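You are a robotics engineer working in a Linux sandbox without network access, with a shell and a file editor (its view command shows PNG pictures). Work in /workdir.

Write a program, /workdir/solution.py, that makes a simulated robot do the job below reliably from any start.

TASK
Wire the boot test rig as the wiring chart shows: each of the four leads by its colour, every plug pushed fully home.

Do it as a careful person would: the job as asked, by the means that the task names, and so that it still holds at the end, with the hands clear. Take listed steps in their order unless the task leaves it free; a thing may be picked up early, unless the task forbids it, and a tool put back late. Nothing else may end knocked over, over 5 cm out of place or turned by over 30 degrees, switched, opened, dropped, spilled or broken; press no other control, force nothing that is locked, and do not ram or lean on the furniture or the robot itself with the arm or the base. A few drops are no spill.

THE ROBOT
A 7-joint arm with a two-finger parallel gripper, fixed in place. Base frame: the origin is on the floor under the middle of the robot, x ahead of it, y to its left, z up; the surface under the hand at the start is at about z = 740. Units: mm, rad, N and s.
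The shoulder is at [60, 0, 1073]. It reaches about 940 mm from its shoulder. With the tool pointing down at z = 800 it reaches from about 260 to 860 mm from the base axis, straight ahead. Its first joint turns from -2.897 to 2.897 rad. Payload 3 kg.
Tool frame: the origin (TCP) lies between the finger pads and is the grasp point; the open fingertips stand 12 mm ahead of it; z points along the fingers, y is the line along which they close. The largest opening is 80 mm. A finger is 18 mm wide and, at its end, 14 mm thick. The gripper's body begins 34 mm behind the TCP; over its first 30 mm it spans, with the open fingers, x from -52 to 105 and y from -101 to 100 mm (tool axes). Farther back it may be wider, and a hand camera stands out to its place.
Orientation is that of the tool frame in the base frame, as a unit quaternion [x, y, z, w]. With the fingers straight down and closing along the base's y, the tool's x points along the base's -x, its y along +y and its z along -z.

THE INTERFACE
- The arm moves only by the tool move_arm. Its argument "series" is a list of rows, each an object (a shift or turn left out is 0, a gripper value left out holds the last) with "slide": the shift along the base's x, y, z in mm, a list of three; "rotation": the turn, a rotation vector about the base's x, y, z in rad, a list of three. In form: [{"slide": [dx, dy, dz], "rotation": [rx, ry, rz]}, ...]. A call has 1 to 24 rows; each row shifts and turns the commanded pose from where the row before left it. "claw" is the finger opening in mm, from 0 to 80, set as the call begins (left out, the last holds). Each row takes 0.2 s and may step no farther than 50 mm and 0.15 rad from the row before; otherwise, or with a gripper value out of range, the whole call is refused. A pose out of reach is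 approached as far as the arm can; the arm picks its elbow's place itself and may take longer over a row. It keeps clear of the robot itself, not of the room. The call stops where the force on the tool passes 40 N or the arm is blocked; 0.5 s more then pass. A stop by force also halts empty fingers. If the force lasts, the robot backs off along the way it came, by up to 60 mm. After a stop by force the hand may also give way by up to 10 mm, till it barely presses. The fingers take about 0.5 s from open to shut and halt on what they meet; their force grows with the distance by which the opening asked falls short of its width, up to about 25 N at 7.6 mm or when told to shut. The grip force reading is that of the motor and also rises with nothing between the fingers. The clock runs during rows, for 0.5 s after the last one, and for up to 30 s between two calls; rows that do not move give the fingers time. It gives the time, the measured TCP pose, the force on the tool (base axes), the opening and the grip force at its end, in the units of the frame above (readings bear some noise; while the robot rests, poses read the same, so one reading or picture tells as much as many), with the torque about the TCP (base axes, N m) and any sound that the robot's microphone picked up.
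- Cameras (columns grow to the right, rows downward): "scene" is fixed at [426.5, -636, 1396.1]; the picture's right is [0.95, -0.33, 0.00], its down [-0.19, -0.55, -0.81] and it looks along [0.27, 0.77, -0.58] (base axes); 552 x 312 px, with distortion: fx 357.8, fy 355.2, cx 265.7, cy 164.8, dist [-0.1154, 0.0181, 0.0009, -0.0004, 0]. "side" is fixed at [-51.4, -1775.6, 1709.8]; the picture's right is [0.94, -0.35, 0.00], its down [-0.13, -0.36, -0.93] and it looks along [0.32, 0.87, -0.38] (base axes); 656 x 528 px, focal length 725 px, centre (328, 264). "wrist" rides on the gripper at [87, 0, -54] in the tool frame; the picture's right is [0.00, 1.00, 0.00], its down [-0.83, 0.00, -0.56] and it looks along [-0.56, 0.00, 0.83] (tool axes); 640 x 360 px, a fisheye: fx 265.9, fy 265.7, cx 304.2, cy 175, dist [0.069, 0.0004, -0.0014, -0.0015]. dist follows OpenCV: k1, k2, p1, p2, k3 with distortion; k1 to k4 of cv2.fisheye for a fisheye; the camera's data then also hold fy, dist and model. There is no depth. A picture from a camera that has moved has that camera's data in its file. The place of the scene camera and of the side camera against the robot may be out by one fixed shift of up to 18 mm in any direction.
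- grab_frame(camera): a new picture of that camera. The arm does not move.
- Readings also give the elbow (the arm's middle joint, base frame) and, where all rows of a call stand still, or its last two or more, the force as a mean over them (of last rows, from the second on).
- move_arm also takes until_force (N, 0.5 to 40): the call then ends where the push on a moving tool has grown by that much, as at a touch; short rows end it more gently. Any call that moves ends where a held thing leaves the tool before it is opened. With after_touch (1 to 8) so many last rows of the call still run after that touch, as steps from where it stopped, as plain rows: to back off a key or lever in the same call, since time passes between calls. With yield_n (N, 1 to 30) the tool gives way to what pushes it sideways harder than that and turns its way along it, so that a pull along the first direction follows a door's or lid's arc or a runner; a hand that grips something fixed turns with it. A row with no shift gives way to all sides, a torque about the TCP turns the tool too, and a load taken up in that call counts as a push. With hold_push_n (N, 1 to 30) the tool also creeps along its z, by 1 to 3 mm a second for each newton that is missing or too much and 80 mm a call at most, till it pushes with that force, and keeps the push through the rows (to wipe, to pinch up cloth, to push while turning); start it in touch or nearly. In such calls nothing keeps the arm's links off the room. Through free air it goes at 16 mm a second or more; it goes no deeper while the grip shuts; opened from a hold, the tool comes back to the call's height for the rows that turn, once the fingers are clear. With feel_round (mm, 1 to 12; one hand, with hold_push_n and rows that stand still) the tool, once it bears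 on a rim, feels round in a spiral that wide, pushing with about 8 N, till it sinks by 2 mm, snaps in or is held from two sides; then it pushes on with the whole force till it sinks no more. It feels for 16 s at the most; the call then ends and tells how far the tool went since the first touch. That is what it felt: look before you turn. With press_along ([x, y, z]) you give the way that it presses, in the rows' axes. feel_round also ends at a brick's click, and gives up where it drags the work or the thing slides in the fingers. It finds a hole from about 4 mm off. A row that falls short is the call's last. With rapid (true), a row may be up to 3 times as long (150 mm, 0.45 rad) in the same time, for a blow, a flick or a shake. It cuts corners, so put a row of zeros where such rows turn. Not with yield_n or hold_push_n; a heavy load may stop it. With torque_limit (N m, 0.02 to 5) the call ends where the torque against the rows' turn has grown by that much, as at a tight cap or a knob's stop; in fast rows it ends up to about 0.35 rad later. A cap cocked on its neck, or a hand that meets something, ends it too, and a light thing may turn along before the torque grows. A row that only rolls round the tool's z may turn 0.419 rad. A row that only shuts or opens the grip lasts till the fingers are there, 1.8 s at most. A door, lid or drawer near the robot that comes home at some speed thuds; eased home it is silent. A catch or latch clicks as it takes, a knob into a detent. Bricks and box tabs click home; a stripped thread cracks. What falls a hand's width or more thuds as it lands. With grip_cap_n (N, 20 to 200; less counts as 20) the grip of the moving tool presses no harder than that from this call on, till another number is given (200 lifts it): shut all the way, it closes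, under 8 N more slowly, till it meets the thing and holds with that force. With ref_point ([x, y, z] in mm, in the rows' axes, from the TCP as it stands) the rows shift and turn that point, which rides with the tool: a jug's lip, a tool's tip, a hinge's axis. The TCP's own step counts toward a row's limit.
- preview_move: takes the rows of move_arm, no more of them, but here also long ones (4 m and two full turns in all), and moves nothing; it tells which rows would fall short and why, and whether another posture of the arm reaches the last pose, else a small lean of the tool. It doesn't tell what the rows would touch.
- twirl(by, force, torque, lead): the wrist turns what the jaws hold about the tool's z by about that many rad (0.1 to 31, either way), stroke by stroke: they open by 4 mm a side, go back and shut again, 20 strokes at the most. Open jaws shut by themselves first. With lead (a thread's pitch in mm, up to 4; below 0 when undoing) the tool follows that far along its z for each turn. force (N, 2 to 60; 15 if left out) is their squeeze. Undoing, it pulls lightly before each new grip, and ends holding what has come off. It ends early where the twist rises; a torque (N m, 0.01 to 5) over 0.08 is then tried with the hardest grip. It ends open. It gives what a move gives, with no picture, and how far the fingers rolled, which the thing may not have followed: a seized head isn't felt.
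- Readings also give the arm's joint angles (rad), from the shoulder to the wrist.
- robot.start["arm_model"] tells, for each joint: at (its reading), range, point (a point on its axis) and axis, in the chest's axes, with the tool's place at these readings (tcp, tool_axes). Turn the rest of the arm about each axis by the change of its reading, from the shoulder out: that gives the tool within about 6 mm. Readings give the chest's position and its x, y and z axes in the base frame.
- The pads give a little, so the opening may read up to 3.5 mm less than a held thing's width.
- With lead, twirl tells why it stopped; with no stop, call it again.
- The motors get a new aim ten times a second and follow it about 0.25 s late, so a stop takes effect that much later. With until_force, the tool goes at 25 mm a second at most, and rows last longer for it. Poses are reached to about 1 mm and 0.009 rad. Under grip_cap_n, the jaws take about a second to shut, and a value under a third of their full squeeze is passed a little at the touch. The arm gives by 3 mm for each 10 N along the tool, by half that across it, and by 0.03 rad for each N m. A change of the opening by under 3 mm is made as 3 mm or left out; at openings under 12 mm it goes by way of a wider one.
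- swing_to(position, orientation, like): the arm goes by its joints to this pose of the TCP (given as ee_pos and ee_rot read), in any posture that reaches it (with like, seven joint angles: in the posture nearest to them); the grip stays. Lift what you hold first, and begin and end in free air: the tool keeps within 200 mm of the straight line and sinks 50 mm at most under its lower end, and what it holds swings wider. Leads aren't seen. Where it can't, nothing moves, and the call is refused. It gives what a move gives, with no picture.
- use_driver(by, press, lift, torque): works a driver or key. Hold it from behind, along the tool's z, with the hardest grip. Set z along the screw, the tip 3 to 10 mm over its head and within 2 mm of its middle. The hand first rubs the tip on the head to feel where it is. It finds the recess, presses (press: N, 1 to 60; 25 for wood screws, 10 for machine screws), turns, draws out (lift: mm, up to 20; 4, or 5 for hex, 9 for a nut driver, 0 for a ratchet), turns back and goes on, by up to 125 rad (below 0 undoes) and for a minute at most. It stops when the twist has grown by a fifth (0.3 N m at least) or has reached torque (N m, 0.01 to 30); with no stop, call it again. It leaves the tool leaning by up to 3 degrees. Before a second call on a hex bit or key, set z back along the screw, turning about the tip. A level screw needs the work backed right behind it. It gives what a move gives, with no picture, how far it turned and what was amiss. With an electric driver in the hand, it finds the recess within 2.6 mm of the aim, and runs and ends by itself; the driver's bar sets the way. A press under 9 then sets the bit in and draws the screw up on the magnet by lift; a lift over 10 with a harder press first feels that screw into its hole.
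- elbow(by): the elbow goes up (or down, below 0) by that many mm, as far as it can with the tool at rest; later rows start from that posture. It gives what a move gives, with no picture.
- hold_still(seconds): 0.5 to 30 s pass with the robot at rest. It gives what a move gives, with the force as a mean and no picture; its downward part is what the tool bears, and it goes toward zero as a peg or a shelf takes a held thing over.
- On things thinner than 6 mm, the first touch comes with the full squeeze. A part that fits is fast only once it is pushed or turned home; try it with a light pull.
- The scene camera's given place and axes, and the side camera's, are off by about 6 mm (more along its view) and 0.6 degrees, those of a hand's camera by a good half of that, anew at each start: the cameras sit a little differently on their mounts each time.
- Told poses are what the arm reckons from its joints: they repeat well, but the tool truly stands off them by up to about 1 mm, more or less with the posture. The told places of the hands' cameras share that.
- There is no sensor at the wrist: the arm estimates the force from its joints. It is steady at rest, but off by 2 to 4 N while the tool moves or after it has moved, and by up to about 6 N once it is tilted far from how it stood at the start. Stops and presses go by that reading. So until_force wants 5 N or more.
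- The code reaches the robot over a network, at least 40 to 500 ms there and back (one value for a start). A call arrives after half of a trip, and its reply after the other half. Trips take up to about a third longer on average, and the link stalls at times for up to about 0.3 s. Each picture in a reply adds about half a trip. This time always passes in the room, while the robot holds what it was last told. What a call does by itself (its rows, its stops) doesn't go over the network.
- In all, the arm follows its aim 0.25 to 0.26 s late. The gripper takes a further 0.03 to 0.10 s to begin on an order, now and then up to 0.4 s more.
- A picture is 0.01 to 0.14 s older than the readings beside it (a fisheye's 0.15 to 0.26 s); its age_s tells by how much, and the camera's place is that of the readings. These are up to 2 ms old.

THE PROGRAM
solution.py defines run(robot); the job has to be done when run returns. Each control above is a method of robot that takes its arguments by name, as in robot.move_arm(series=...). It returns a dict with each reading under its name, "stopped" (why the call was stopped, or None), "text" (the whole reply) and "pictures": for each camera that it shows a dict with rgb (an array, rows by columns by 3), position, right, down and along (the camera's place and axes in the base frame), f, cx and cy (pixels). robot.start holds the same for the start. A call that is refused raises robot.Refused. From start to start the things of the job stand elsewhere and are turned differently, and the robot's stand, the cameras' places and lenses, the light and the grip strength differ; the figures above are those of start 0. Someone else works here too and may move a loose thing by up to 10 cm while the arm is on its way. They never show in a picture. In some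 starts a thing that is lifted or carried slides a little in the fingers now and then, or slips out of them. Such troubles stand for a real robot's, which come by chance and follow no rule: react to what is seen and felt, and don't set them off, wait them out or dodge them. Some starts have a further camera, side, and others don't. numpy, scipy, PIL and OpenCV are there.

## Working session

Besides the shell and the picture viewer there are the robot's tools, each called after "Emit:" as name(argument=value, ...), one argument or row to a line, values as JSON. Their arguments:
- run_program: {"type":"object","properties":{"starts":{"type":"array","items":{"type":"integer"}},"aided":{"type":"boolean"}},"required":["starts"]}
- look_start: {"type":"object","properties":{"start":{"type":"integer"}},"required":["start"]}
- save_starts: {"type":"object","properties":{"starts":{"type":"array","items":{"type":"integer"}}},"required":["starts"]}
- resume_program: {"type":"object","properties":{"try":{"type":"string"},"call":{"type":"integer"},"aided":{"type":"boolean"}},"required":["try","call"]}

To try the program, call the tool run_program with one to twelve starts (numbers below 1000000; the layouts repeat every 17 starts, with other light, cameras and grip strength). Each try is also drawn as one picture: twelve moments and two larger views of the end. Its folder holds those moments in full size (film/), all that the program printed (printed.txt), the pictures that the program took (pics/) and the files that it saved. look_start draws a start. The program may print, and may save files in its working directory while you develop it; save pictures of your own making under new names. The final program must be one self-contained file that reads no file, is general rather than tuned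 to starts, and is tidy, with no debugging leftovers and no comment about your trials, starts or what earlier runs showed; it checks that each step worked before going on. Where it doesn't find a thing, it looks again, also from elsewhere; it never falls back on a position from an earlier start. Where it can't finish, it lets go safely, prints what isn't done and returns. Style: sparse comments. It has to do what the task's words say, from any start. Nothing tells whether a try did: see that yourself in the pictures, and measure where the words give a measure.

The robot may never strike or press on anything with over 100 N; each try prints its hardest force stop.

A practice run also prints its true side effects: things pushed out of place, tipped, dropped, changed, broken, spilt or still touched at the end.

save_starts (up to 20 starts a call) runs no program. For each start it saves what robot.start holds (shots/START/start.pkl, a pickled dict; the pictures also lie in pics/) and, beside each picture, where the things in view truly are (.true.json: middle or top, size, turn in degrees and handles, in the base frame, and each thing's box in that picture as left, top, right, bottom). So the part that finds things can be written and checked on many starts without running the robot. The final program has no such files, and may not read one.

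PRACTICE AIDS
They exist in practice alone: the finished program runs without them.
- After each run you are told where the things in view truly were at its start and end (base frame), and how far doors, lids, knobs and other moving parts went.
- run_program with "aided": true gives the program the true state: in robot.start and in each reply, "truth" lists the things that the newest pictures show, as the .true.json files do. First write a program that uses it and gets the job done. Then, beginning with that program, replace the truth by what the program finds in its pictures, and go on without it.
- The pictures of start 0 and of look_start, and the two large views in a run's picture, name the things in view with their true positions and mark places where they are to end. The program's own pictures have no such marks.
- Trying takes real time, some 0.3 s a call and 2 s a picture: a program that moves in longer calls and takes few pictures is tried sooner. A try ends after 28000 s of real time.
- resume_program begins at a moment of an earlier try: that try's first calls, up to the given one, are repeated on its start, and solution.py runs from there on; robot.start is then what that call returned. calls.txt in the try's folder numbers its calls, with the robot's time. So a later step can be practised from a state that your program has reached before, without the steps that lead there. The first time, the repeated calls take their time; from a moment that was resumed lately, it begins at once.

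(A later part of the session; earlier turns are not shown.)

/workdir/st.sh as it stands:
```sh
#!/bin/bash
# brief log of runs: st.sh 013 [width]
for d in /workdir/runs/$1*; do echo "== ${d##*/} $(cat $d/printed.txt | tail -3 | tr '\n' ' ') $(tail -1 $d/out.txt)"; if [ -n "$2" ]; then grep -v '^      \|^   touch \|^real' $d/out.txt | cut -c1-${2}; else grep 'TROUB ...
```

Emit:
run_program(
  starts=[1020,2041,3062,4083,5104,6125,7146,8167,9188,10209,11230,12251],
)

```text
start 1020: the program ran to its end; ended at 542 s after 298 calls; force stops 1, the hardest at 40 N; side effects: none; picture: runs/024_start1020/film.png
truly, at the start (base frame, mm): red lead middle [618.0, 177.0, 744.0]; red plug middle [727.0, 216.0, 747.0], turned -104.0 degrees; red plug middle [695.0, 90.0, 747.0], turned -104.0 degrees; black lead middle [644.0, 306.0, 744.0]; black plug middle [720.0, 383.0, 747.0], turned -75.0 degrees; black plug middle [748.0, 277.0, 747.0], turned -75.0 degrees; yellow lead middle [708.0, -152.0, 744.0]; yellow plug middle [838.0, -121.0, 747.0], turned -119.0 degrees; yellow plug middle [765.0, -249.0, 747.0], turned -119.0 degrees; white lead middle [570.0, 2.0, 744.0]; white plug middle [619.0, 135.0, 747.0], turned -65.0 degrees; white plug middle [705.0, -45.0, 746.0], turned -65.0 degrees
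truly, at the end (base frame, mm): red lead middle [678.0, 319.0, 770.0]; red plug middle [767.0, 410.0, 784.0], turned -90.0 degrees; red plug middle [767.0, 227.0, 784.0], turned -90.0 degrees; black lead middle [677.0, 249.0, 767.0]; black plug middle [765.0, 320.0, 784.0], turned -90.0 degrees; black plug middle [767.0, 179.0, 784.0], turned -90.0 degrees; yellow lead middle [678.0, 18.0, 762.0]; yellow plug middle [767.0, 131.0, 784.0], turned -90.0 degrees; yellow plug middle [767.0, -67.0, 784.0], turned -90.0 degrees; white lead middle [676.0, -52.0, 764.0]; white plug middle [765.0, 83.0, 783.0], turned -90.0 degrees; white plug middle [765.0, -185.0, 784.0], turned -90.0 degrees; heat tape roll middle [1015.0, 620.0, 750.0], turned -90.0 degrees
All four leads are wired.

start 2041: the program ran to its end; ended at 543 s after 283 calls; force stops 0; side effects: none; picture: runs/024_start2041/film.png
truly, at the start (base frame, mm): red lead middle [558.0, 347.0, 744.0]; red plug middle [668.0, 384.0, 747.0], turned -106.0 degrees; red plug middle [633.0, 259.0, 747.0], turned -106.0 degrees; black lead middle [524.0, 501.0, 744.0]; black plug middle [622.0, 547.0, 747.0], turned -96.0 degrees; black plug middle [611.0, 437.0, 747.0], turned -96.0 degrees; yellow lead middle [580.0, -28.0, 744.0]; yellow plug middle [661.0, 65.0, 747.0], turned -78.0 degrees; yellow plug middle [693.0, -81.0, 747.0], turned -78.0 degrees; white lead middle [504.0, 236.0, 744.0]; white plug middle [613.0, 327.0, 746.0], turned -95.0 degrees; white plug middle [597.0, 128.0, 746.0], turned -95.0 degrees
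truly, at the end (base frame, mm): red lead middle [628.0, 420.0, 768.0]; red plug middle [717.0, 510.0, 784.0], turned -91.0 degrees; red plug middle [717.0, 327.0, 784.0], turned -91.0 degrees; black lead middle [627.0, 350.0, 769.0]; black plug middle [717.0, 420.0, 784.0], turned -91.0 degrees; black plug middle [717.0, 279.0, 784.0], turned -90.0 degrees; yellow lead middle [629.0, 127.0, 766.0]; yellow plug middle [717.0, 231.0, 784.0], turned -90.0 degrees; yellow plug middle [717.0, 33.0, 784.0], turned -90.0 degrees; white lead middle [629.0, 49.0, 762.0]; white plug middle [715.0, 183.0, 784.0], turned -90.0 degrees; white plug middle [715.0, -85.0, 784.0], turned -90.0 degrees; heat tape roll middle [965.0, 720.0, 750.0], turned -90.0 degrees
All four leads are wired.

start 3062: the program ran to its end; ended at 371 s after 223 calls; force stops 0; side effects: none; picture: runs/024_start3062/film.png
truly, at the start (base frame, mm): red lead middle [516.0, 309.0, 744.0]; red plug middle [582.0, 405.0, 747.0], turned -69.0 degrees; red plug middle [629.0, 283.0, 747.0], turned -69.0 degrees; black lead middle [544.0, 498.0, 744.0]; black plug middle [600.0, 591.0, 747.0], turned -61.0 degrees; black plug middle [652.0, 495.0, 747.0], turned -61.0 degrees; yellow lead middle [605.0, -95.0, 744.0]; yellow plug middle [685.0, 0.0, 747.0], turned -77.0 degrees; yellow plug middle [718.0, -146.0, 747.0], turned -77.0 degrees; white lead middle [485.0, 229.0, 744.0]; white plug middle [588.0, 328.0, 746.0], turned -91.0 degrees; white plug middle [586.0, 128.0, 746.0], turned -91.0 degrees
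truly, at the end (base frame, mm): red lead middle [628.0, 419.0, 768.0]; red plug middle [717.0, 510.0, 784.0], turned -90.0 degrees; red plug middle [717.0, 327.0, 784.0], turned -90.0 degrees; black lead middle [627.0, 350.0, 769.0]; black plug middle [717.0, 420.0, 784.0], turned -90.0 degrees; black plug middle [717.0, 279.0, 784.0], turned -90.0 degrees; yellow lead middle [626.0, 132.0, 766.0]; yellow plug middle [717.0, 231.0, 784.0], turned -90.0 degrees; yellow plug middle [717.0, 33.0, 784.0], turned -90.0 degrees; white lead middle [628.0, 49.0, 764.0]; white plug middle [715.0, 183.0, 784.0], turned -90.0 degrees; white plug middle [715.0, -85.0, 784.0], turned -90.0 degrees; heat tape roll middle [965.0, 720.0, 750.0], turned -90.0 degrees
All four leads are wired.

start 4083: the program ran to its end; ended at 469 s after 251 calls; force stops 0; side effects: none; picture: runs/024_start4083/film.png
truly, at the start (base frame, mm): red lead middle [560.0, 259.0, 746.0]; red plug middle [644.0, 337.0, 747.0], turned -81.0 degrees; red plug middle [667.0, 205.0, 747.0], turned -88.0 degrees; black lead middle [599.0, 508.0, 744.0]; black plug middle [681.0, 579.0, 746.0], turned -80.0 degrees; black plug middle [701.0, 470.0, 747.0], turned -80.0 degrees; yellow lead middle [576.0, -190.0, 744.0]; yellow plug middle [672.0, -112.0, 747.0], turned -88.0 degrees; yellow plug middle [677.0, -262.0, 747.0], turned -88.0 degrees; white lead middle [501.0, 228.0, 743.0]; white plug middle [625.0, 296.0, 746.0], turned -106.0 degrees; white plug middle [572.0, 103.0, 746.0], turned -105.0 degrees
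truly, at the end (base frame, mm): red lead middle [628.0, 369.0, 767.0]; red plug middle [717.0, 460.0, 784.0], turned -90.0 degrees; red plug middle [717.0, 277.0, 784.0], turned -90.0 degrees; black lead middle [627.0, 300.0, 769.0]; black plug middle [717.0, 370.0, 784.0], turned -91.0 degrees; black plug middle [717.0, 229.0, 784.0], turned -90.0 degrees; yellow lead middle [626.0, 82.0, 767.0]; yellow plug middle [717.0, 181.0, 784.0], turned -90.0 degrees; yellow plug middle [717.0, -17.0, 784.0], turned -90.0 degrees; white lead middle [628.0, -1.0, 763.0]; white plug middle [715.0, 133.0, 784.0], turned -90.0 degrees; white plug middle [715.0, -135.0, 784.0], turned -90.0 degrees; heat tape roll middle [965.0, 670.0, 750.0], turned -90.0 degrees
All four leads are wired.

start 5104: the program ran to its end; ended at 560 s after 310 calls; force stops 1, the hardest at 40 N; side effects: none; picture: runs/024_start5104/film.png
truly, at the start (base frame, mm): red lead middle [567.0, 255.0, 744.0]; red plug middle [670.0, 310.0, 747.0], turned -96.0 degrees; red plug middle [656.0, 181.0, 747.0], turned -96.0 degrees; black lead middle [574.0, 462.0, 744.0]; black plug middle [683.0, 460.0, 747.0], turned -121.0 degrees; black plug middle [626.0, 366.0, 747.0], turned -121.0 degrees; yellow lead middle [579.0, -2.0, 745.0]; yellow plug middle [641.0, 106.0, 747.0], turned -66.0 degrees; yellow plug middle [699.0, -31.0, 747.0], turned -66.0 degrees; white lead middle [549.0, 123.0, 745.0]; white plug middle [649.0, 226.0, 746.0], turned -88.0 degrees; white plug middle [653.0, 26.0, 746.0], turned -88.0 degrees
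truly, at the end (base frame, mm): red lead middle [627.0, 419.0, 772.0]; red plug middle [716.0, 510.0, 784.0], turned -91.0 degrees; red plug middle [717.0, 327.0, 784.0], turned -90.0 degrees; black lead middle [627.0, 351.0, 768.0]; black plug middle [717.0, 420.0, 784.0], turned -90.0 degrees; black plug middle [717.0, 279.0, 784.0], turned -90.0 degrees; yellow lead middle [627.0, 132.0, 764.0]; yellow plug middle [717.0, 231.0, 784.0], turned -90.0 degrees; yellow plug middle [717.0, 33.0, 784.0], turned -90.0 degrees; white lead middle [626.0, 49.0, 768.0]; white plug middle [715.0, 183.0, 784.0], turned -90.0 degrees; white plug middle [715.0, -85.0, 784.0], turned -90.0 degrees; heat tape roll middle [965.0, 720.0, 750.0], turned -90.0 degrees
Trying again: the fingers did not get down to the table.
Trying again: the fingers did not get down to the table.
All four leads are wired.

start 6125: the program ran to its end; ended at 447 s after 241 calls; force stops 0; side effects: none; picture: runs/024_start6125/film.png
truly, at the start (base frame, mm): red lead middle [558.0, 274.0, 744.0]; red plug middle [641.0, 355.0, 747.0], turned -80.0 degrees; red plug middle [664.0, 227.0, 747.0], turned -80.0 degrees; black lead middle [600.0, 478.0, 744.0]; black plug middle [680.0, 552.0, 747.0], turned -78.0 degrees; black plug middle [703.0, 445.0, 747.0], turned -78.0 degrees; yellow lead middle [462.0, -46.0, 744.0]; yellow plug middle [561.0, 32.0, 748.0], turned -86.0 degrees; yellow plug middle [562.0, -118.0, 747.0], turned -88.0 degrees; white lead middle [543.0, 34.0, 744.0]; white plug middle [607.0, 162.0, 746.0], turned -71.0 degrees; white plug middle [672.0, -28.0, 746.0], turned -71.0 degrees
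truly, at the end (base frame, mm): red lead middle [628.0, 369.0, 768.0]; red plug middle [717.0, 460.0, 784.0], turned -91.0 degrees; red plug middle [717.0, 277.0, 784.0], turned -90.0 degrees; black lead middle [627.0, 300.0, 770.0]; black plug middle [717.0, 370.0, 784.0], turned -90.0 degrees; black plug middle [717.0, 229.0, 784.0], turned -90.0 degrees; yellow lead middle [627.0, 82.0, 763.0]; yellow plug middle [717.0, 181.0, 784.0], turned -90.0 degrees; yellow plug middle [717.0, -17.0, 784.0], turned -90.0 degrees; white lead middle [626.0, -1.0, 768.0]; white plug middle [715.0, 133.0, 784.0], turned -90.0 degrees; white plug middle [715.0, -135.0, 784.0], turned -90.0 degrees; heat tape roll middle [965.0, 670.0, 750.0], turned -90.0 degrees
All four leads are wired.

start 7146: the program ran to its end; ended at 483 s after 233 calls; force stops 0; side effects: none; picture: runs/024_start7146/film.png
truly, at the start (base frame, mm): red lead middle [584.0, 140.0, 744.0]; red plug middle [691.0, 184.0, 747.0], turned -102.0 degrees; red plug middle [664.0, 57.0, 747.0], turned -102.0 degrees; black lead middle [688.0, 466.0, 744.0]; black plug middle [797.0, 473.0, 747.0], turned -116.0 degrees; black plug middle [748.0, 375.0, 747.0], turned -116.0 degrees; yellow lead middle [621.0, -238.0, 744.0]; yellow plug middle [723.0, -168.0, 747.0], turned -93.0 degrees; yellow plug middle [716.0, -318.0, 747.0], turned -93.0 degrees; white lead middle [545.0, 13.0, 744.0]; white plug middle [594.0, 148.0, 747.0], turned -63.0 degrees; white plug middle [679.0, -31.0, 746.0], turned -64.0 degrees
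truly, at the end (base frame, mm): red lead middle [678.0, 319.0, 767.0]; red plug middle [767.0, 410.0, 784.0], turned -90.0 degrees; red plug middle [767.0, 227.0, 784.0], turned -90.0 degrees; black lead middle [677.0, 250.0, 769.0]; black plug middle [767.0, 320.0, 784.0], turned -91.0 degrees; black plug middle [767.0, 179.0, 784.0], turned -90.0 degrees; yellow lead middle [676.0, 32.0, 766.0]; yellow plug middle [767.0, 131.0, 783.0], turned -90.0 degrees; yellow plug middle [767.0, -67.0, 784.0], turned -90.0 degrees; white lead middle [679.0, -52.0, 761.0]; white plug middle [765.0, 83.0, 783.0], turned -90.0 degrees; white plug middle [765.0, -185.0, 783.0], turned -90.0 degrees; heat tape roll middle [1015.0, 620.0, 750.0], turned -90.0 degrees
All four leads are wired.

start 8167: the program ran to its end; ended at 547 s after 278 calls; force stops 1, the hardest at 40 N; side effects: none; picture: runs/024_start8167/film.png
truly, at the start (base frame, mm): red lead middle [572.0, 326.0, 745.0]; red plug middle [673.0, 383.0, 747.0], turned -93.0 degrees; red plug middle [663.0, 254.0, 747.0], turned -95.0 degrees; black lead middle [505.0, 529.0, 744.0]; black plug middle [611.0, 555.0, 747.0], turned -107.0 degrees; black plug middle [579.0, 449.0, 747.0], turned -107.0 degrees; yellow lead middle [582.0, -2.0, 744.0]; yellow plug middle [706.0, -2.0, 747.0], turned -127.0 degrees; yellow plug middle [615.0, -121.0, 747.0], turned -127.0 degrees; white lead middle [580.0, 210.0, 744.0]; white plug middle [672.0, 320.0, 746.0], turned -84.0 degrees; white plug middle [692.0, 121.0, 746.0], turned -84.0 degrees
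truly, at the end (base frame, mm): red lead middle [628.0, 419.0, 768.0]; red plug middle [717.0, 510.0, 784.0], turned -90.0 degrees; red plug middle [717.0, 327.0, 784.0], turned -90.0 degrees; black lead middle [627.0, 350.0, 770.0]; black plug middle [717.0, 420.0, 784.0], turned -91.0 degrees; black plug middle [717.0, 279.0, 784.0], turned -90.0 degrees; yellow lead middle [627.0, 132.0, 764.0]; yellow plug middle [717.0, 231.0, 784.0], turned -90.0 degrees; yellow plug middle [717.0, 33.0, 784.0], turned -90.0 degrees; white lead middle [626.0, 49.0, 768.0]; white plug middle [715.0, 183.0, 784.0], turned -90.0 degrees; white plug middle [715.0, -85.0, 784.0], turned -90.0 degrees; heat tape roll middle [965.0, 720.0, 750.0], turned -90.0 degrees
All four leads are wired.

start 9188: the program ran to its end; ended at 369 s after 226 calls; force stops 0; side effects: none; picture: runs/024_start9188/film.png
truly, at the start (base frame, mm): red lead middle [544.0, 269.0, 746.0]; red plug middle [656.0, 301.0, 747.0], turned -108.0 degrees; red plug middle [614.0, 172.0, 748.0], turned -111.0 degrees; black lead middle [562.0, 414.0, 744.0]; black plug middle [658.0, 463.0, 747.0], turned -93.0 degrees; black plug middle [652.0, 353.0, 747.0], turned -93.0 degrees; yellow lead middle [545.0, 7.0, 746.0]; yellow plug middle [623.0, 102.0, 747.0], turned -77.0 degrees; yellow plug middle [660.0, -45.0, 747.0], turned -78.0 degrees; white lead middle [563.0, 109.0, 744.0]; white plug middle [635.0, 232.0, 746.0], turned -78.0 degrees; white plug middle [687.0, 37.0, 746.0], turned -75.0 degrees
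truly, at the end (base frame, mm): red lead middle [628.0, 418.0, 767.0]; red plug middle [717.0, 510.0, 784.0], turned -90.0 degrees; red plug middle [717.0, 327.0, 784.0], turned -90.0 degrees; black lead middle [627.0, 350.0, 769.0]; black plug middle [717.0, 420.0, 784.0], turned -90.0 degrees; black plug middle [717.0, 279.0, 784.0], turned -91.0 degrees; yellow lead middle [627.0, 132.0, 764.0]; yellow plug middle [717.0, 231.0, 784.0], turned -90.0 degrees; yellow plug middle [717.0, 33.0, 784.0], turned -90.0 degrees; white lead middle [626.0, 49.0, 768.0]; white plug middle [715.0, 183.0, 784.0], turned -90.0 degrees; white plug middle [715.0, -85.0, 784.0], turned -90.0 degrees; heat tape roll middle [965.0, 720.0, 750.0], turned -90.0 degrees
All four leads are wired.

start 10209: the program ran to its end; ended at 579 s after 293 calls; force stops 1, the hardest at 40 N; side effects: none; picture: runs/024_start10209/film.png
truly, at the start (base frame, mm): red lead middle [592.0, 199.0, 745.0]; red plug middle [670.0, 285.0, 747.0], turned -76.0 degrees; red plug middle [701.0, 159.0, 747.0], turned -76.0 degrees; black lead middle [554.0, 491.0, 744.0]; black plug middle [634.0, 565.0, 747.0], turned -77.0 degrees; black plug middle [658.0, 457.0, 747.0], turned -77.0 degrees; yellow lead middle [668.0, -203.0, 744.0]; yellow plug middle [706.0, -85.0, 747.0], turned -55.0 degrees; yellow plug middle [792.0, -208.0, 747.0], turned -55.0 degrees; white lead middle [528.0, 132.0, 744.0]; white plug middle [626.0, 235.0, 746.0], turned -88.0 degrees; white plug middle [633.0, 35.0, 746.0], turned -88.0 degrees
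truly, at the end (base frame, mm): red lead middle [629.0, 420.0, 767.0]; red plug middle [717.0, 510.0, 784.0], turned -91.0 degrees; red plug middle [717.0, 327.0, 784.0], turned -90.0 degrees; black lead middle [627.0, 349.0, 768.0]; black plug middle [717.0, 420.0, 784.0], turned -90.0 degrees; black plug middle [717.0, 279.0, 784.0], turned -90.0 degrees; yellow lead middle [626.0, 127.0, 763.0]; yellow plug middle [717.0, 231.0, 784.0], turned -90.0 degrees; yellow plug middle [717.0, 33.0, 784.0], turned -90.0 degrees; white lead middle [628.0, 49.0, 762.0]; white plug middle [715.0, 183.0, 784.0], turned -90.0 degrees; white plug middle [715.0, -85.0, 784.0], turned -90.0 degrees; heat tape roll middle [965.0, 720.0, 750.0], turned -90.0 degrees
All four leads are wired.

start 11230: the program ran to its end; ended at 451 s after 266 calls; force stops 0; side effects: none; picture: runs/024_start11230/film.png
truly, at the start (base frame, mm): red lead middle [561.0, 261.0, 744.0]; red plug middle [666.0, 291.0, 747.0], turned -110.0 degrees; red plug middle [641.0, 176.0, 747.0], turned -104.0 degrees; black lead middle [626.0, 261.0, 746.0]; black plug middle [683.0, 352.0, 748.0], turned -63.0 degrees; black plug middle [737.0, 252.0, 747.0], turned -67.0 degrees; yellow lead middle [539.0, -196.0, 743.0]; yellow plug middle [630.0, -111.0, 747.0], turned -84.0 degrees; yellow plug middle [645.0, -261.0, 747.0], turned -84.0 degrees; white lead middle [599.0, 56.0, 744.0]; white plug middle [728.0, 118.0, 746.0], turned -109.0 degrees; white plug middle [663.0, -72.0, 746.0], turned -109.0 degrees
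truly, at the end (base frame, mm): red lead middle [679.0, 317.0, 770.0]; red plug middle [767.0, 410.0, 784.0], turned -90.0 degrees; red plug middle [767.0, 227.0, 784.0], turned -90.0 degrees; black lead middle [678.0, 250.0, 767.0]; black plug middle [767.0, 320.0, 784.0], turned -90.0 degrees; black plug middle [767.0, 179.0, 784.0], turned -90.0 degrees; yellow lead middle [676.0, 32.0, 766.0]; yellow plug middle [767.0, 131.0, 784.0], turned -90.0 degrees; yellow plug middle [767.0, -67.0, 784.0], turned -90.0 degrees; white lead middle [678.0, -51.0, 765.0]; white plug middle [765.0, 83.0, 784.0], turned -90.0 degrees; white plug middle [765.0, -185.0, 784.0], turned -90.0 degrees; heat tape roll middle [1015.0, 620.0, 750.0], turned -90.0 degrees
All four leads are wired.

start 12251: the program ran to its end; ended at 474 s after 263 calls; force stops 0; side effects: none; picture: runs/024_start12251/film.png
truly, at the start (base frame, mm): red lead middle [509.0, 209.0, 745.0]; red plug middle [600.0, 281.0, 747.0], turned -86.0 degrees; red plug middle [610.0, 152.0, 748.0], turned -86.0 degrees; black lead middle [512.0, 496.0, 744.0]; black plug middle [621.0, 503.0, 747.0], turned -117.0 degrees; black plug middle [571.0, 405.0, 747.0], turned -117.0 degrees; yellow lead middle [550.0, -142.0, 744.0]; yellow plug middle [663.0, -92.0, 747.0], turned -103.0 degrees; yellow plug middle [628.0, -238.0, 747.0], turned -103.0 degrees; white lead middle [553.0, 129.0, 744.0]; white plug middle [684.0, 186.0, 746.0], turned -111.0 degrees; white plug middle [612.0, -1.0, 746.0], turned -111.0 degrees
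truly, at the end (base frame, mm): red lead middle [629.0, 370.0, 768.0]; red plug middle [717.0, 460.0, 784.0], turned -90.0 degrees; red plug middle [717.0, 277.0, 784.0], turned -90.0 degrees; black lead middle [627.0, 300.0, 769.0]; black plug middle [717.0, 370.0, 784.0], turned -91.0 degrees; black plug middle [717.0, 229.0, 784.0], turned -90.0 degrees; yellow lead middle [626.0, 82.0, 766.0]; yellow plug middle [717.0, 181.0, 784.0], turned -90.0 degrees; yellow plug middle [717.0, -17.0, 784.0], turned -90.0 degrees; white lead middle [628.0, -2.0, 764.0]; white plug middle [715.0, 133.0, 784.0], turned -90.0 degrees; white plug middle [715.0, -135.0, 784.0], turned -90.0 degrees; heat tape roll middle [965.0, 670.0, 750.0], turned -90.0 degrees
All four leads are wired.
```

```bash
cd /workdir && ./st.sh 024 | cut -c1-150; grep -h GAP runs/024_*/out.txt | awk '{k=($3=="USB")?"usb":"ban"; printf "%s %s\n",k,$4}' | sort | uniq -c; grep -H -B1 '40 N' runs/024_*/out.txt | cut -c1-250
```

```text
== 024_start1020 All four leads are wired.  real 609.26 cpu 50.57
   FEEL black supply - rock_into True [11.67  0.13 -0.06]
   FEEL red supply + rock_into True [ 1.405e+01 -1.000e-02  2.100e-01]
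   SHIFT white [-270.  -75.] 21.36
   SHIFT white [-240.  -60.] 22.55
   SHIFT white [-195.  -90.] 60.0
== 024_start10209 All four leads are wired.  real 679.79 cpu 50.61
   FEEL red supply + rock_into True [13.26  0.02  0.47]
   SHIFT red [-120.   45.] -54.27
   FEEL black boot IN- rock_into True [13.27  0.31 -1.15]
   SHIFT yellow [-255. -360.] 15.38
   FEEL yellow boot SENSE rock_into True [14.63  0.51 -1.19]
   SHIFT yellow [-150. -240.] -60.0
   CHECK supply + None
== 024_start11230 All four leads are wired.  real 586.96 cpu 37.86
   SHIFT black [-195.   45.] -2.71
   SHIFT black [-165.  165.] 42.35
   SHIFT red [-165.  135.] 57.57
   SHIFT red [-165.  180.] 33.93
== 024_start12251 All four leads are wired.  real 586.29 cpu 37.28
   SHIFT red [-120.   45.] -54.27
   SHIFT red [-105.   60.] -46.27
   FEEL black boot IN- rock_into True [11.01  0.23 -1.31]
   SHIFT black [-165.  165.] 42.35
   SHIFT yellow [-165. -225.] -60.0
== 024_start2041 All four leads are wired.  real 636.04 cpu 46.7
   SHIFT yellow [-240. -210.] 21.73
   SHIFT yellow [-240. -165.] 39.5
   SHIFT yellow [-195. -120.] 42.76
   SHIFT yellow [-195.  -90.] 49.29
   SHIFT yellow [-180.  -90.] 44.52
== 024_start3062 All four leads are wired.  real 470.26 cpu 32.52
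   SHIFT black [-165.  180.] 46.57
   SHIFT yellow [-195. -255.] 19.09
== 024_start4083 All four leads are wired.  real 562.94 cpu 41.55
   SHIFT white [-195. -105.] -33.45
   SHIFT black [-165.  165.] 42.35
== 024_start5104 Trying again: the fingers did not get down to the table. Trying again: the fingers did not get down to the table. All four leads are 
   TROUBLE the fingers did not get down to the table
   TROUBLE the fingers did not get down to the table
   SHIFT black [-135.   90.] -12.86
   FEEL yellow meter V rock_into True [13.12 -0.13  0.92]
   SHIFT white [-195. -210.] -50.73
   SHIFT red [-165.   75.] -54.03
== 024_start6125 All four leads are wired.  real 626.86 cpu 111.62
   SHIFT white [-180.  -90.] 22.47
== 024_start7146 All four leads are wired.  real 543.34 cpu 38.82
   FEEL red supply + rock_into True [12.21 -0.12  0.05]
   FEEL black boot IN- rock_into True [10.64  0.15 -1.37]
   FEEL yellow boot SENSE rock_into True [12.89  0.1  -0.85]
== 024_start8167 All four leads are wired.  real 648.53 cpu 43.61
   FEEL red supply + rock_into True [13.56 -0.45  0.32]
   FEEL red boot IN+ feel_for False [ 2.61 -0.52  0.72]
   FEEL red boot IN+ rock_into True [11.21 -0.22 -2.98]
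   SHIFT black [-195.  180.] -10.86
   SHIFT black [-165.  180.] 46.57
   SHIFT yellow [-165. -225.] -60.0
   FEEL yellow meter V rock_into True [11.59  0.35  0.27]
== 024_start9188 All four leads are wired.  real 463.15 cpu 28.28
   SHIFT red [-120.   45.] -54.27
   FEEL yellow meter V rock_into True [13.05 -0.14  0.88]
   SHIFT white [-180.  -75.] 11.77
   CHECK boot IN- None
     20 ban -0.5
      2 ban -1.0
     19 ban 0.0
     23 ban 0.5
      4 ban 1.0
      2 ban 1.5
      1 ban 15.0
      1 ban 2.0
      4 usb 0.0
      8 usb 0.5
     11 usb 1.0
      1 usb 1.5
runs/024_start1020/out.txt-   INSERT black supply - False [ 7.57  0.23 -0.46]
runs/024_start1020/out.txt:      move t 228.1 [757.2, 321.1, 794.6] [ 0. 30. -1.] F [-2.6, 0.3, -2.8] w 9.8 28.7 False {'hold_push_n': 24.0, 'ref_point': [28.427221786676796, -0.23956112484319192, -10.213203311191592]} ['heard: snap', 'stopped in row
--
runs/024_start10209/out.txt-   INSERT red supply + False [6.66 0.43 0.57]
runs/024_start10209/out.txt:      move t 149.1 [707.8, 512.2, 795.7] [ 0. 31. -1.] F [-3.0, -1.1, -1.4] w 9.9 31.8 False {'hold_push_n': 24.0, 'ref_point': [29.335502313127108, -0.4127990294681467, -11.243394027501381]} ['heard: snap', 'stopped in ro
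--
runs/024_start5104/out.txt-      move t 207.8 [485.7, 359.5, 755.7] [-34.   0.   0.] F [-4.4, 1.1, 5.7] w 3.1 23.0 True {} [] q [0.7, 0.6, 0.0, 2.2, -0.0, 0.4, 1.3]
runs/024_start5104/out.txt:      move t 209.6 [485.7, 359.2, 757.9] [-34.   0.   0.] F [-2.2, 0.4, 4.8] w 17.9 0.0 False {'claw': 17.8} ['stopped in row 1: the force on the tool passed its limit at 40 N (the readi'] q [0.7, 0.6, 0.0, 2.2, -0.0, 0.4, 
--
runs/024_start8167/out.txt-   INSERT red supply + False [ 8.16 -0.05  0.72]
runs/024_start8167/out.txt:      move t 149.1 [707.5, 511.6, 795.5] [-0. 31. -0.] F [-4.6, -3.4, 4.5] w 9.9 33.8 False {'hold_push_n': 24.0, 'ref_point': [27.842994586102236, 0.046581117434413954, -11.390060536008377]} ['heard: snap', 'stopped in row
```

```bash
cd /workdir && grep -n 'supply -' runs/024_start1020/out.txt | cut -c1-200; n=$(grep -n 'INSERT black supply -' runs/024_start1020/out.txt | tail -1 | cut -d: -f1); sed -n "$((n-8)),$((n+8))p" runs/024_start1020/out.txt | cut -c1-230;  n=$(grep -n 'INSERT red supply +' runs/024_start5104/out.txt | tail -1 | cut -d: -f1); sed -n "$((n-3)),$((n+6))p" runs/024_start5104/out.txt | cut -c1-230; grep GAP runs/024_start5104/out.txt
```

```text
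135:   TAKE black [-128.32  209.74] 55.16 0.92 to supply -
142:   INSERT black supply - False [ 7.57  0.23 -0.46]
145:   FEEL black supply - rock_into True [11.67  0.13 -0.06]
363:   GAP supply - 1.5 9.14 4.96
      look 35
   TAKE black [-128.32  209.74] 55.16 0.92 to supply -
      move t 215.2 [646.5, 356.9, 766.6] [55. 31. -0.] F [0.3, 1.6, 0.5] w 20.2 0.2 True {'claw': 20.5} [] q [0.1, 0.9, 0.4, 1.9, -0.1, -0.1, -0.5]
      move t 217.3 [646.6, 356.9, 758.6] [55. 31. -0.] F [0.3, 1.6, 0.7] w 20.2 0.1 True {'until_force': 6.0} [] q [0.1, 0.9, 0.4, 1.9, -0.1, -0.1, -0.5]
   touch 1.46 0.0 False
      move t 218.6 [646.8, 356.7, 759.1] [55. 31. -0.] F [1.3, 0.3, 0.8] w 9.8 28.5 True {'claw': 0.0} [] q [0.1, 0.9, 0.4, 1.9, -0.1, -0.1, -0.5]
      move t 221.9 [732.8, 320.9, 794.9] [-0. 31.  0.] F [1.4, 0.7, -0.7] w 9.8 28.8 True {} [] q [0.9, 1.0, -0.5, 1.7, 0.3, 0.1, 0.4]
      move t 225.5 [751.9, 321.2, 794.4] [-0. 31. -0.] F [-0.9, 0.9, -0.3] w 9.8 29.2 False {'until_force': 21.0} ['stopped in row 14: the force on the tool changed by as much as was asked; t'] q [0.9, 1.0, -0.5, 1.6, 0.3, 0.2, 0.
   INSERT black supply - False [ 7.57  0.23 -0.46]
      move t 228.1 [757.2, 321.1, 794.6] [ 0. 30. -1.] F [-2.6, 0.3, -2.8] w 9.8 28.7 False {'hold_push_n': 24.0, 'ref_point': [28.427221786676796, -0.23956112484319192, -10.213203311191592]} ['heard: snap', 'stopped in row 10: th
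      move t 229.3 [756.0, 321.1, 794.8] [ 0. 30. -0.] F [8.8, 0.6, -1.8] w 9.8 28.9 True {} [] q [0.9, 1.0, -0.5, 1.6, 0.3, 0.2, 0.4]
   FEEL black supply - rock_into True [11.67  0.13 -0.06]
      move t 231.1 [756.1, 321.1, 794.8] [ 0. 30. -0.] F [-0.2, 0.3, -1.5] w 22.8 0.1 True {'claw': 22.5} [] q [0.9, 1.0, -0.5, 1.6, 0.3, 0.2, 0.4]
      move t 232.6 [707.6, 321.2, 926.4] [ 0. 29. -0.] F [2.3, 0.8, -2.6] w 22.8 0.1 True {} [] q [1.1, 0.7, -0.6, 1.9, 0.2, 0.3, 0.4]
      swing t 234.8 [508.0, 153.7, 931.2] True q [0.3, 0.1, -0.0, 2.3, 0.1, 0.9, 0.3]
      move t 237.0 [507.8, 153.8, 931.6] [ -0. -12.  -0.] F [1.7, 1.9, 0.0] w 79.9 0.1 True {'claw': 80.0} [] q [0.3, 0.1, -0.0, 2.3, 0.1, 0.9, 0.3]
      look 36
      move t 468.9 [523.7, 363.7, 757.7] [-10.  31.  -0.] F [0.0, -2.0, 2.6] w 10.1 22.6 True {'claw': 0.0} [] q [1.4, 0.8, -0.7, 2.2, -0.5, 0.0, 1.6]
      move t 471.7 [682.8, 509.8, 793.5] [-0. 31. -0.] F [-1.4, -1.0, 0.6] w 10.1 22.8 True {} [] q [0.9, 1.1, -0.3, 1.3, -0.3, 0.4, 1.1]
      move t 475.4 [705.7, 510.0, 793.4] [-0. 31. -0.] F [4.1, 0.3, 0.3] w 10.1 23.1 False {'until_force': 21.0} ['heard: snap', 'stopped in row 15: the force on the tool changed by as much as was asked; t'] q [0.9, 1.1, -0.3, 1.2
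   INSERT red supply + True [11.09 -0.1   0.04]
      move t 477.1 [705.7, 510.0, 793.4] [-0. 31. -0.] F [-1.1, -0.9, 1.0] w 23.0 0.1 True {'claw': 22.5} [] q [0.9, 1.1, -0.3, 1.2, -0.3, 0.5, 1.0]
      move t 478.8 [658.7, 510.0, 926.3] [-0. 31. -0.] F [-0.9, -2.9, 1.1] w 23.0 0.1 True {} [] q [1.0, 0.8, -0.3, 1.5, -0.3, 0.6, 1.1]
      swing t 480.4 [538.8, 401.2, 930.0] True q [0.6, 0.5, 0.1, 1.8, 0.1, 1.1, 0.6]
      move t 482.4 [538.7, 401.2, 929.9] [  0. -12.  -0.] F [-0.1, 1.2, 1.0] w 79.5 0.1 True {'claw': 80.0} [] q [0.6, 0.5, 0.1, 1.8, 0.1, 1.1, 0.6]
      look 56
STATE t 482.4 7 {'r': ([(-229, 54, -91, 0.79)], 302, True)}
   GAP dock USB 0.0 15.05 7.14
   GAP meter V -0.5 10.39 6.41
   GAP boot USB 1.0 15.06 6.86
   GAP boot SENSE 0.0 10.34 6.51
   GAP boot IN- -1.0 9.95 6.22
   GAP boot IN+ 0.0 10.72 6.98
   GAP supply - 0.0 9.03 5.44
   GAP supply + 1.5 11.11 6.7
```

```bash
cd /workdir && grep -h -A1 "hold_push_n" runs/024_*/out.txt | grep '^      move' | sed -e "s/'ref_point'[^}]*//" -e 's/ q \[.*//' | cut -c12-175 | head -24; grep -v '^      [ls]' runs/024_start5104/out.txt | awk '/STATE t 1[2-9]/,/STATE t 23/' | grep -v '^      move.*True' | cut -c1-200
```

```text
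t 228.1 [757.2, 321.1, 794.6] [ 0. 30. -1.] F [-2.6, 0.3, -2.8] w 9.8 28.7 False {'hold_push_n': 24.0, } ['heard: snap', 'stopped in row 10: the force on the tool p
t 229.3 [756.0, 321.1, 794.8] [ 0. 30. -0.] F [8.8, 0.6, -1.8] w 9.8 28.9 True {} []
t 293.8 [758.2, 411.3, 794.7] [ 0. 31. -0.] F [-19.1, -2.4, 1.4] w 9.8 29.1 False {'hold_push_n': 24.0, } ['heard: snap']
t 294.9 [758.3, 411.1, 795.1] [ 0. 31. -0.] F [-6.5, -2.3, -0.8] w 9.8 28.8 True {} []
t 149.1 [707.8, 512.2, 795.7] [ 0. 31. -1.] F [-3.0, -1.1, -1.4] w 9.9 31.8 False {'hold_push_n': 24.0, } ['heard: snap', 'stopped in row 9: the force on the tool p
t 150.3 [707.5, 511.9, 795.8] [ 0. 31. -0.] F [10.3, 3.2, -2.8] w 9.9 31.8 True {} []
t 364.7 [707.9, 280.7, 793.0] [ 0. 11. -0.] F [-24.8, -2.7, 3.7] w 9.7 32.0 False {'hold_push_n': 24.0, } ['heard: snap']
t 366.0 [707.8, 280.6, 792.8] [ 0. 11.  0.] F [-11.4, 0.0, -0.3] w 9.7 32.1 True {} []
t 456.9 [709.1, 232.8, 793.0] [ 0. 11. -0.] F [-24.5, -0.9, 2.9] w 9.7 32.1 False {'hold_push_n': 24.0, } ['heard: snap']
t 458.1 [709.0, 232.8, 792.9] [ 0. 11. -0.] F [-12.0, 0.6, -0.4] w 9.7 32.5 True {} []
t 573.4 [707.8, 512.5, 794.6] [ 0. 31. -0.] F [-23.1, -8.7, 0.8] w 9.9 32.2 True {'hold_push_n': 24.0, } []
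t 574.7 [707.8, 512.2, 794.6] [ 0. 31. -0.] F [-9.0, -1.9, -2.3] w 9.9 32.0 True {} []
t 313.1 [705.6, 229.1, 792.2] [-0. 11. -0.] F [-25.1, -4.1, 3.2] w 10.0 26.0 True {'hold_push_n': 24.0, } ['heard: snap']
t 314.2 [705.5, 229.1, 792.0] [-0. 11. -0.] F [-14.0, -0.9, 0.7] w 10.0 26.0 True {} []
t 322.9 [707.1, 32.5, 794.1] [ 0. 21.  0.] F [-24.1, -1.6, 8.1] w 10.1 23.3 True {'hold_push_n': 24.0, } ['heard: snap']
t 324.0 [707.1, 32.5, 794.0] [-0. 21.  0.] F [-12.8, -1.9, 5.0] w 10.1 22.2 True {} []
t 263.7 [756.9, 410.8, 794.8] [-0. 30. -0.] F [-23.3, -5.2, 2.7] w 9.9 23.8 True {'hold_push_n': 24.0, } ['heard: snap']
t 264.9 [756.7, 410.7, 794.6] [-0. 31. -0.] F [-12.1, -3.4, 0.1] w 9.9 23.9 True {} []
t 337.3 [755.4, 179.5, 792.0] [-0. 11. -0.] F [-24.2, -2.6, 0.7] w 9.9 24.3 True {'hold_push_n': 24.0, } ['heard: snap']
t 338.6 [755.2, 179.5, 791.8] [-0. 11. -0.] F [-11.8, -0.8, -2.3] w 9.9 24.1 True {} []
t 403.6 [757.4, 131.5, 792.5] [-0. 11. -0.] F [-23.9, -3.2, 4.1] w 9.7 24.3 False {'hold_push_n': 24.0, } ['heard: snap']
t 404.8 [757.3, 131.4, 792.4] [-0. 11. -0.] F [-14.2, -0.6, -1.0] w 9.7 23.9 True {} []
t 149.1 [707.5, 511.6, 795.5] [-0. 31. -0.] F [-4.6, -3.4, 4.5] w 9.9 33.8 False {'hold_push_n': 24.0, } ['heard: snap', 'stopped in row 17: the force on the tool p
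t 150.3 [707.3, 511.1, 795.4] [-0. 31. -0.] F [8.6, 0.3, 2.2] w 9.9 33.3 True {} []
STATE t 145.3 0 {'r': ([(-238, -47, -33, 0.74), (-207, 101, -20, 0.64)], 364, True), 'b': ([(-191, 208, -13, 0.76), (-233, 127, -7, 0.65)], 350, True), 'y': ([(-31, -286, 10, 0.78), (-96, -142, 7, 0.6
   TOW [-232.56  126.54] -7.14 10.5 24.5 [-150.   75.] -8.61 20
      move t 156.1 [497.6, 381.3, 761.8] [-7.  0.  0.] F [0.2, -0.1, 0.0] w 24.4 0.6 False {'until_force': 6.0} ['stopped in row 4: the force on the tool changed by as much as was asked; th'] q [0.7, 
   touch 8.99 0.0 True
   TROUBLE the fingers did not get down to the table
STATE t 168.1 0 {'r': ([(-208, 102, -20, 0.7), (-237, -50, -35, 0.66)], 364, True), 'b': ([(-193, 208, -13, 0.81), (-233, 127, -5, 0.76)], 344, True), 'y': ([(-31, -286, 10, 0.79), (-96, -142, 7, 0.71
   TOW [-226.41  126.34] -5.44 10.5 24.5 [-143.8    41.75] -22.21 20
      move t 179.7 [504.3, 382.1, 763.8] [-6.  0. -0.] F [-1.2, -0.5, 2.8] w 24.4 0.0 False {'until_force': 6.0} ['stopped in row 4: the force on the tool changed by as much as was asked; th'] q [0.7,
   touch 10.99 0.0 True
   TROUBLE the fingers did not get down to the table
STATE t 191.8 0 {'r': ([(-208, 102, -19, 0.75), (-237, -49, -35, 0.66)], 364, True), 'b': ([(-193, 209, -13, 0.85), (-233, 127, -5, 0.71)], 348, True), 'y': ([(-31, -286, 10, 0.77), (-96, -142, 7, 0.7
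   TOW [-342.95  141.81] -33.94 3.8 32 [-245.2   104.56] 0.0 20
   touch 1.19 -2.0 False
      move t 209.6 [485.7, 359.2, 757.9] [-34.   0.   0.] F [-2.2, 0.4, 4.8] w 17.9 0.0 False {'claw': 17.8} ['stopped in row 1: the force on the tool passed its limit at 40 N (the readi'] q [0.7, 0.6
   SHIFT black [-135.   90.] -12.86
STATE t 222.4 0 {'r': ([(-199, 106, -10, 0.74), (-238, -50, -33, 0.65)], 364, True), 'b': ([(-173, 218, -1, 0.78), (-145, 64, -23, 0.64)], 348, True), 'y': ([(-31, -286, 10, 0.78), (-95, -142, 7, 0.7)
   TAKE black [-173.62  218.38] -1.15 0.93 to supply -
   touch 2.27 0.0 False
      move t 243.1 [706.5, 420.0, 793.9] [-0. 31.  0.] F [-2.2, -1.6, 1.0] w 10.1 22.6 False {'until_force': 21.0} ['heard: snap', 'stopped in row 17: the force on the tool changed by as much as was a
   INSERT black supply - True [11.94  0.03  0.51]
STATE t 249.7 1 {'b': ([(-149, 43, -36, 0.69)], 350, True)}
   TAKE black [-150.81   44.91] -35.99 0.92 to boot IN-
   touch 1.28 0.0 False
      move t 268.0 [705.7, 278.6, 791.3] [ 0. 12.  0.] F [-1.0, -1.2, 1.0] w 10.1 23.1 False {'until_force': 21.0} ['heard: snap', 'stopped in row 17: the force on the tool changed by as much as was a
   INSERT black boot IN- True [11.21 -0.08 -0.8 ]
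STATE t 277.3 2 {'r': ([(-195, 108, -9, 0.74), (-238, -49, -32, 0.73)], 364, True), 'y': ([(-32, -287, 10, 0.79), (-97, -143, 8, 0.71)], 390, True), 'w': ([(-253, 20, -8, 0.71), (-174, -173, -11, 0.69
   TOW [-197.32 -243.87] -63.35 3.8 32 [-278.76 -223.51] 0.0 5
   touch 1.69 0.0 False
   PULL yellow 81.44
STATE t 300.8 2 {'r': ([(-238, -48, -30, 0.75), (-195, 110, -6, 0.65)], 366, True), 'y': ([(-110, -269, 3, 0.7), (-155, -147, -1, 0.67)], 390, True), 'w': ([(-176, -172, -10, 0.78), (-254, 22, -6, 0.7
   TAKE yellow [-111.88 -267.12] 4.3 0.93 to meter V
   touch 1.96 0.0 False
      move t 318.5 [704.6, 32.5, 793.2] [-0. 21.  0.] F [1.6, -2.1, 0.3] w 9.8 23.2 False {'until_force': 21.0} ['stopped in row 15: the force on the tool changed by as much as was asked; t'] q [0.1, 
   INSERT yellow meter V False [10.62 -0.13  0.12]
   FEEL yellow meter V rock_into True [13.12 -0.13  0.92]
      move t 327.2 [665.7, 32.7, 924.9] [-0. 21.  0.] F [-0.5, -0.9, 0.6] w 23.0 0.0 False {} [] q [0.2, 0.3, -0.1, 2.3, 0.0, 0.2, 0.0]
STATE t 331.1 3 {'y': ([(-144, -120, 18, 0.69)], 388, True)}
   TAKE yellow [-144.51 -121.37] 16.28 0.91 to boot SENSE
   touch 1.28 0.0 False
      move t 349.1 [706.7, 230.6, 792.2] [-0. 11. -0.] F [-3.1, -1.3, 2.4] w 10.1 22.7 False {'until_force': 21.0} ['heard: snap', 'stopped in row 17: the force on the tool changed by as much as was a
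   INSERT yellow boot SENSE True [12.4  -0.09 -0.03]
STATE t 355.4 4 {'r': ([(-238, -48, -31, 0.77), (-195, 110, -6, 0.66)], 362, True), 'w': ([(-174, -174, -11, 0.78), (-253, 22, -5, 0.7)], 442, True)}
   TOW [-347.96  -77.1 ] -68.79 3.8 32 [-387.96  -87.1 ] 0.0 5
   touch 1.89 -2.0 False
   PULL white 40
STATE t 378.9 4 {'r': ([(-195, 108, -7, 0.72), (-237, -49, -31, 0.72)], 368, True), 'w': ([(-213, -157, 4, 0.75), (-259, 21, 2, 0.66)], 442, True)}
   TAKE white [-260.62   20.38] 1.72 0.79 to boot USB
   touch 1.48 -2.0 False
      move t 396.4 [705.1, 182.9, 792.6] [ 0. 12.  0.] F [-1.5, -2.0, 0.7] w 15.1 22.4 False {'until_force': 21.0} ['heard: snap', 'stopped in row 15: the force on the tool changed by as much as was a
   INSERT white boot USB True [ 8.99  0.24 -0.33]
STATE t 402.4 5 {'w': ([(-208, -174, -26, 0.77)], 440, True)}
   TOW [-208.  -173.5] -25.99 16 30 [-195. -210.] -24.74 50
   touch 1.29 0.0 False
   SHIFT white [-195. -210.] -50.73
STATE t 430.6 5 {'w': ([(-197, -210, -41, 0.8)], 352, True)}
   TAKE white [-196.62 -208.75] -40.0 0.88 to dock USB
   touch 1.58 0.0 False
      move t 449.8 [705.1, -85.5, 792.9] [ 0. 12. -0.] F [-2.7, -2.3, 0.3] w 15.1 22.8 False {'until_force': 21.0} ['heard: snap', 'stopped in row 16: the force on the tool changed by as much as was a
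   INSERT white dock USB True [ 9.31 -0.12 -0.17]
STATE t 456.9 6 {'r': ([(-237, -50, -32, 0.79), (-195, 108, -8, 0.74)], 364, True)}
   TAKE red [-197.19  107.31] -9.43 0.93 to supply +
   touch 1.87 0.0 False
      move t 475.4 [705.7, 510.0, 793.4] [-0. 31. -0.] F [4.1, 0.3, 0.3] w 10.1 23.1 False {'until_force': 21.0} ['heard: snap', 'stopped in row 15: the force on the tool changed by as much as was ask
   INSERT red supply + True [11.09 -0.1   0.04]
STATE t 482.4 7 {'r': ([(-229, 54, -91, 0.79)], 302, True)}
   TOW [-228.75   53.88] -91.43 10.5 24.5 [-165.   75.] 37.4 20
   touch 1.29 0.0 False
   SHIFT red [-165.   75.] -54.03
STATE t 503.2 7 {'r': ([(-164, 74, -59, 0.69)], 372, True)}
   TAKE red [-164.38   75.91] -57.71 0.93 to boot IN+
   touch 1.38 0.0 False
      move t 523.2 [705.5, 326.6, 792.1] [-0. 12. -0.] F [-2.3, -0.6, 1.2] w 9.8 23.3 False {'until_force': 21.0} ['heard: snap', 'stopped in row 16: the force on the tool changed by as much as was as
   INSERT red boot IN+ True [11.06 -0.16 -0.03]
   GAP dock USB 0.0 15.05 7.14
   GAP meter V -0.5 10.39 6.41
   GAP boot USB 1.0 15.06 6.86
   GAP boot SENSE 0.0 10.34 6.51
   GAP boot IN- -1.0 9.95 6.22
   GAP boot IN+ 0.0 10.72 6.98
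   GAP supply - 0.0 9.03 5.44
   GAP supply + 1.5 11.11 6.7
real 678.84 cpu 61.99
```

```bash
cd /workdir && grep -h -B1 -A2 "FEEL.*rock_into True" runs/024_start{7146,10209}/out.txt | sed -e "s/'ref_point'[^}]*//" -e 's/ q \[.*//' | cut -c4-150 | head -30
```

```text
   move t 264.9 [756.7, 410.7, 794.6] [-0. 31. -0.] F [-12.1, -3.4, 0.1] w 9.9 23.9 True {} []
FEEL red supply + rock_into True [12.21 -0.12  0.05]
   move t 267.3 [756.7, 410.6, 794.6] [-0. 30. -0.] F [-1.5, -0.2, -1.7] w 23.0 0.1 True {'claw': 22.5} []
   move t 269.1 [714.7, 411.1, 927.2] [-0. 31. -0.] F [0.1, 0.4, -3.1] w 23.0 0.0 False {} []

   move t 338.6 [755.2, 179.5, 791.8] [-0. 11. -0.] F [-11.8, -0.8, -2.3] w 9.9 24.1 True {} []
FEEL black boot IN- rock_into True [10.64  0.15 -1.37]
   move t 340.5 [755.3, 179.5, 791.9] [-0. 11. -0.] F [0.3, 0.0, -1.1] w 23.0 0.1 True {'claw': 22.5} []
   move t 342.4 [712.9, 179.7, 927.5] [-0. 12. -0.] F [-0.4, 0.8, -1.7] w 23.0 0.0 False {} []

   move t 404.8 [757.3, 131.4, 792.4] [-0. 11. -0.] F [-14.2, -0.6, -1.0] w 9.7 23.9 True {} []
FEEL yellow boot SENSE rock_into True [12.89  0.1  -0.85]
   move t 406.8 [757.3, 131.4, 792.5] [-0. 11. -0.] F [-1.0, 0.8, -2.4] w 22.7 0.1 True {'claw': 22.5} []
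   move t 408.5 [716.4, 131.3, 927.7] [-0. 12. -0.] F [-0.9, -0.7, -0.5] w 22.7 0.1 False {} []

   move t 150.3 [707.5, 511.9, 795.8] [ 0. 31. -0.] F [10.3, 3.2, -2.8] w 9.9 31.8 True {} []
FEEL red supply + rock_into True [13.26  0.02  0.47]
   move t 152.7 [707.4, 512.0, 795.8] [ 0. 31. -0.] F [1.9, 1.8, -1.6] w 22.8 0.0 True {'claw': 22.5} []
   move t 154.4 [659.0, 512.5, 927.0] [ 0. 31. -0.] F [2.8, 0.3, -1.4] w 22.8 0.1 True {} []

   move t 366.0 [707.8, 280.6, 792.8] [ 0. 11.  0.] F [-11.4, 0.0, -0.3] w 9.7 32.1 True {} []
FEEL black boot IN- rock_into True [13.27  0.31 -1.15]
   move t 367.8 [707.8, 280.6, 792.9] [ 0. 11. -0.] F [1.2, 1.8, -1.1] w 22.6 0.0 True {'claw': 22.5} []
   move t 369.6 [667.1, 279.8, 928.9] [ 0. 12. -0.] F [1.3, 1.7, -0.4] w 22.6 0.1 False {} []

   move t 458.1 [709.0, 232.8, 792.9] [ 0. 11. -0.] F [-12.0, 0.6, -0.4] w 9.7 32.5 True {} []
FEEL yellow boot SENSE rock_into True [14.63  0.51 -1.19]
   move t 460.4 [709.1, 232.7, 793.1] [ 0. 11. -0.] F [1.7, 1.3, -1.6] w 22.6 0.1 True {'claw': 22.5} []
   move t 462.1 [667.6, 232.1, 927.4] [ 0. 12.  0.] F [1.1, 0.8, -1.0] w 22.6 0.1 False {} []
```

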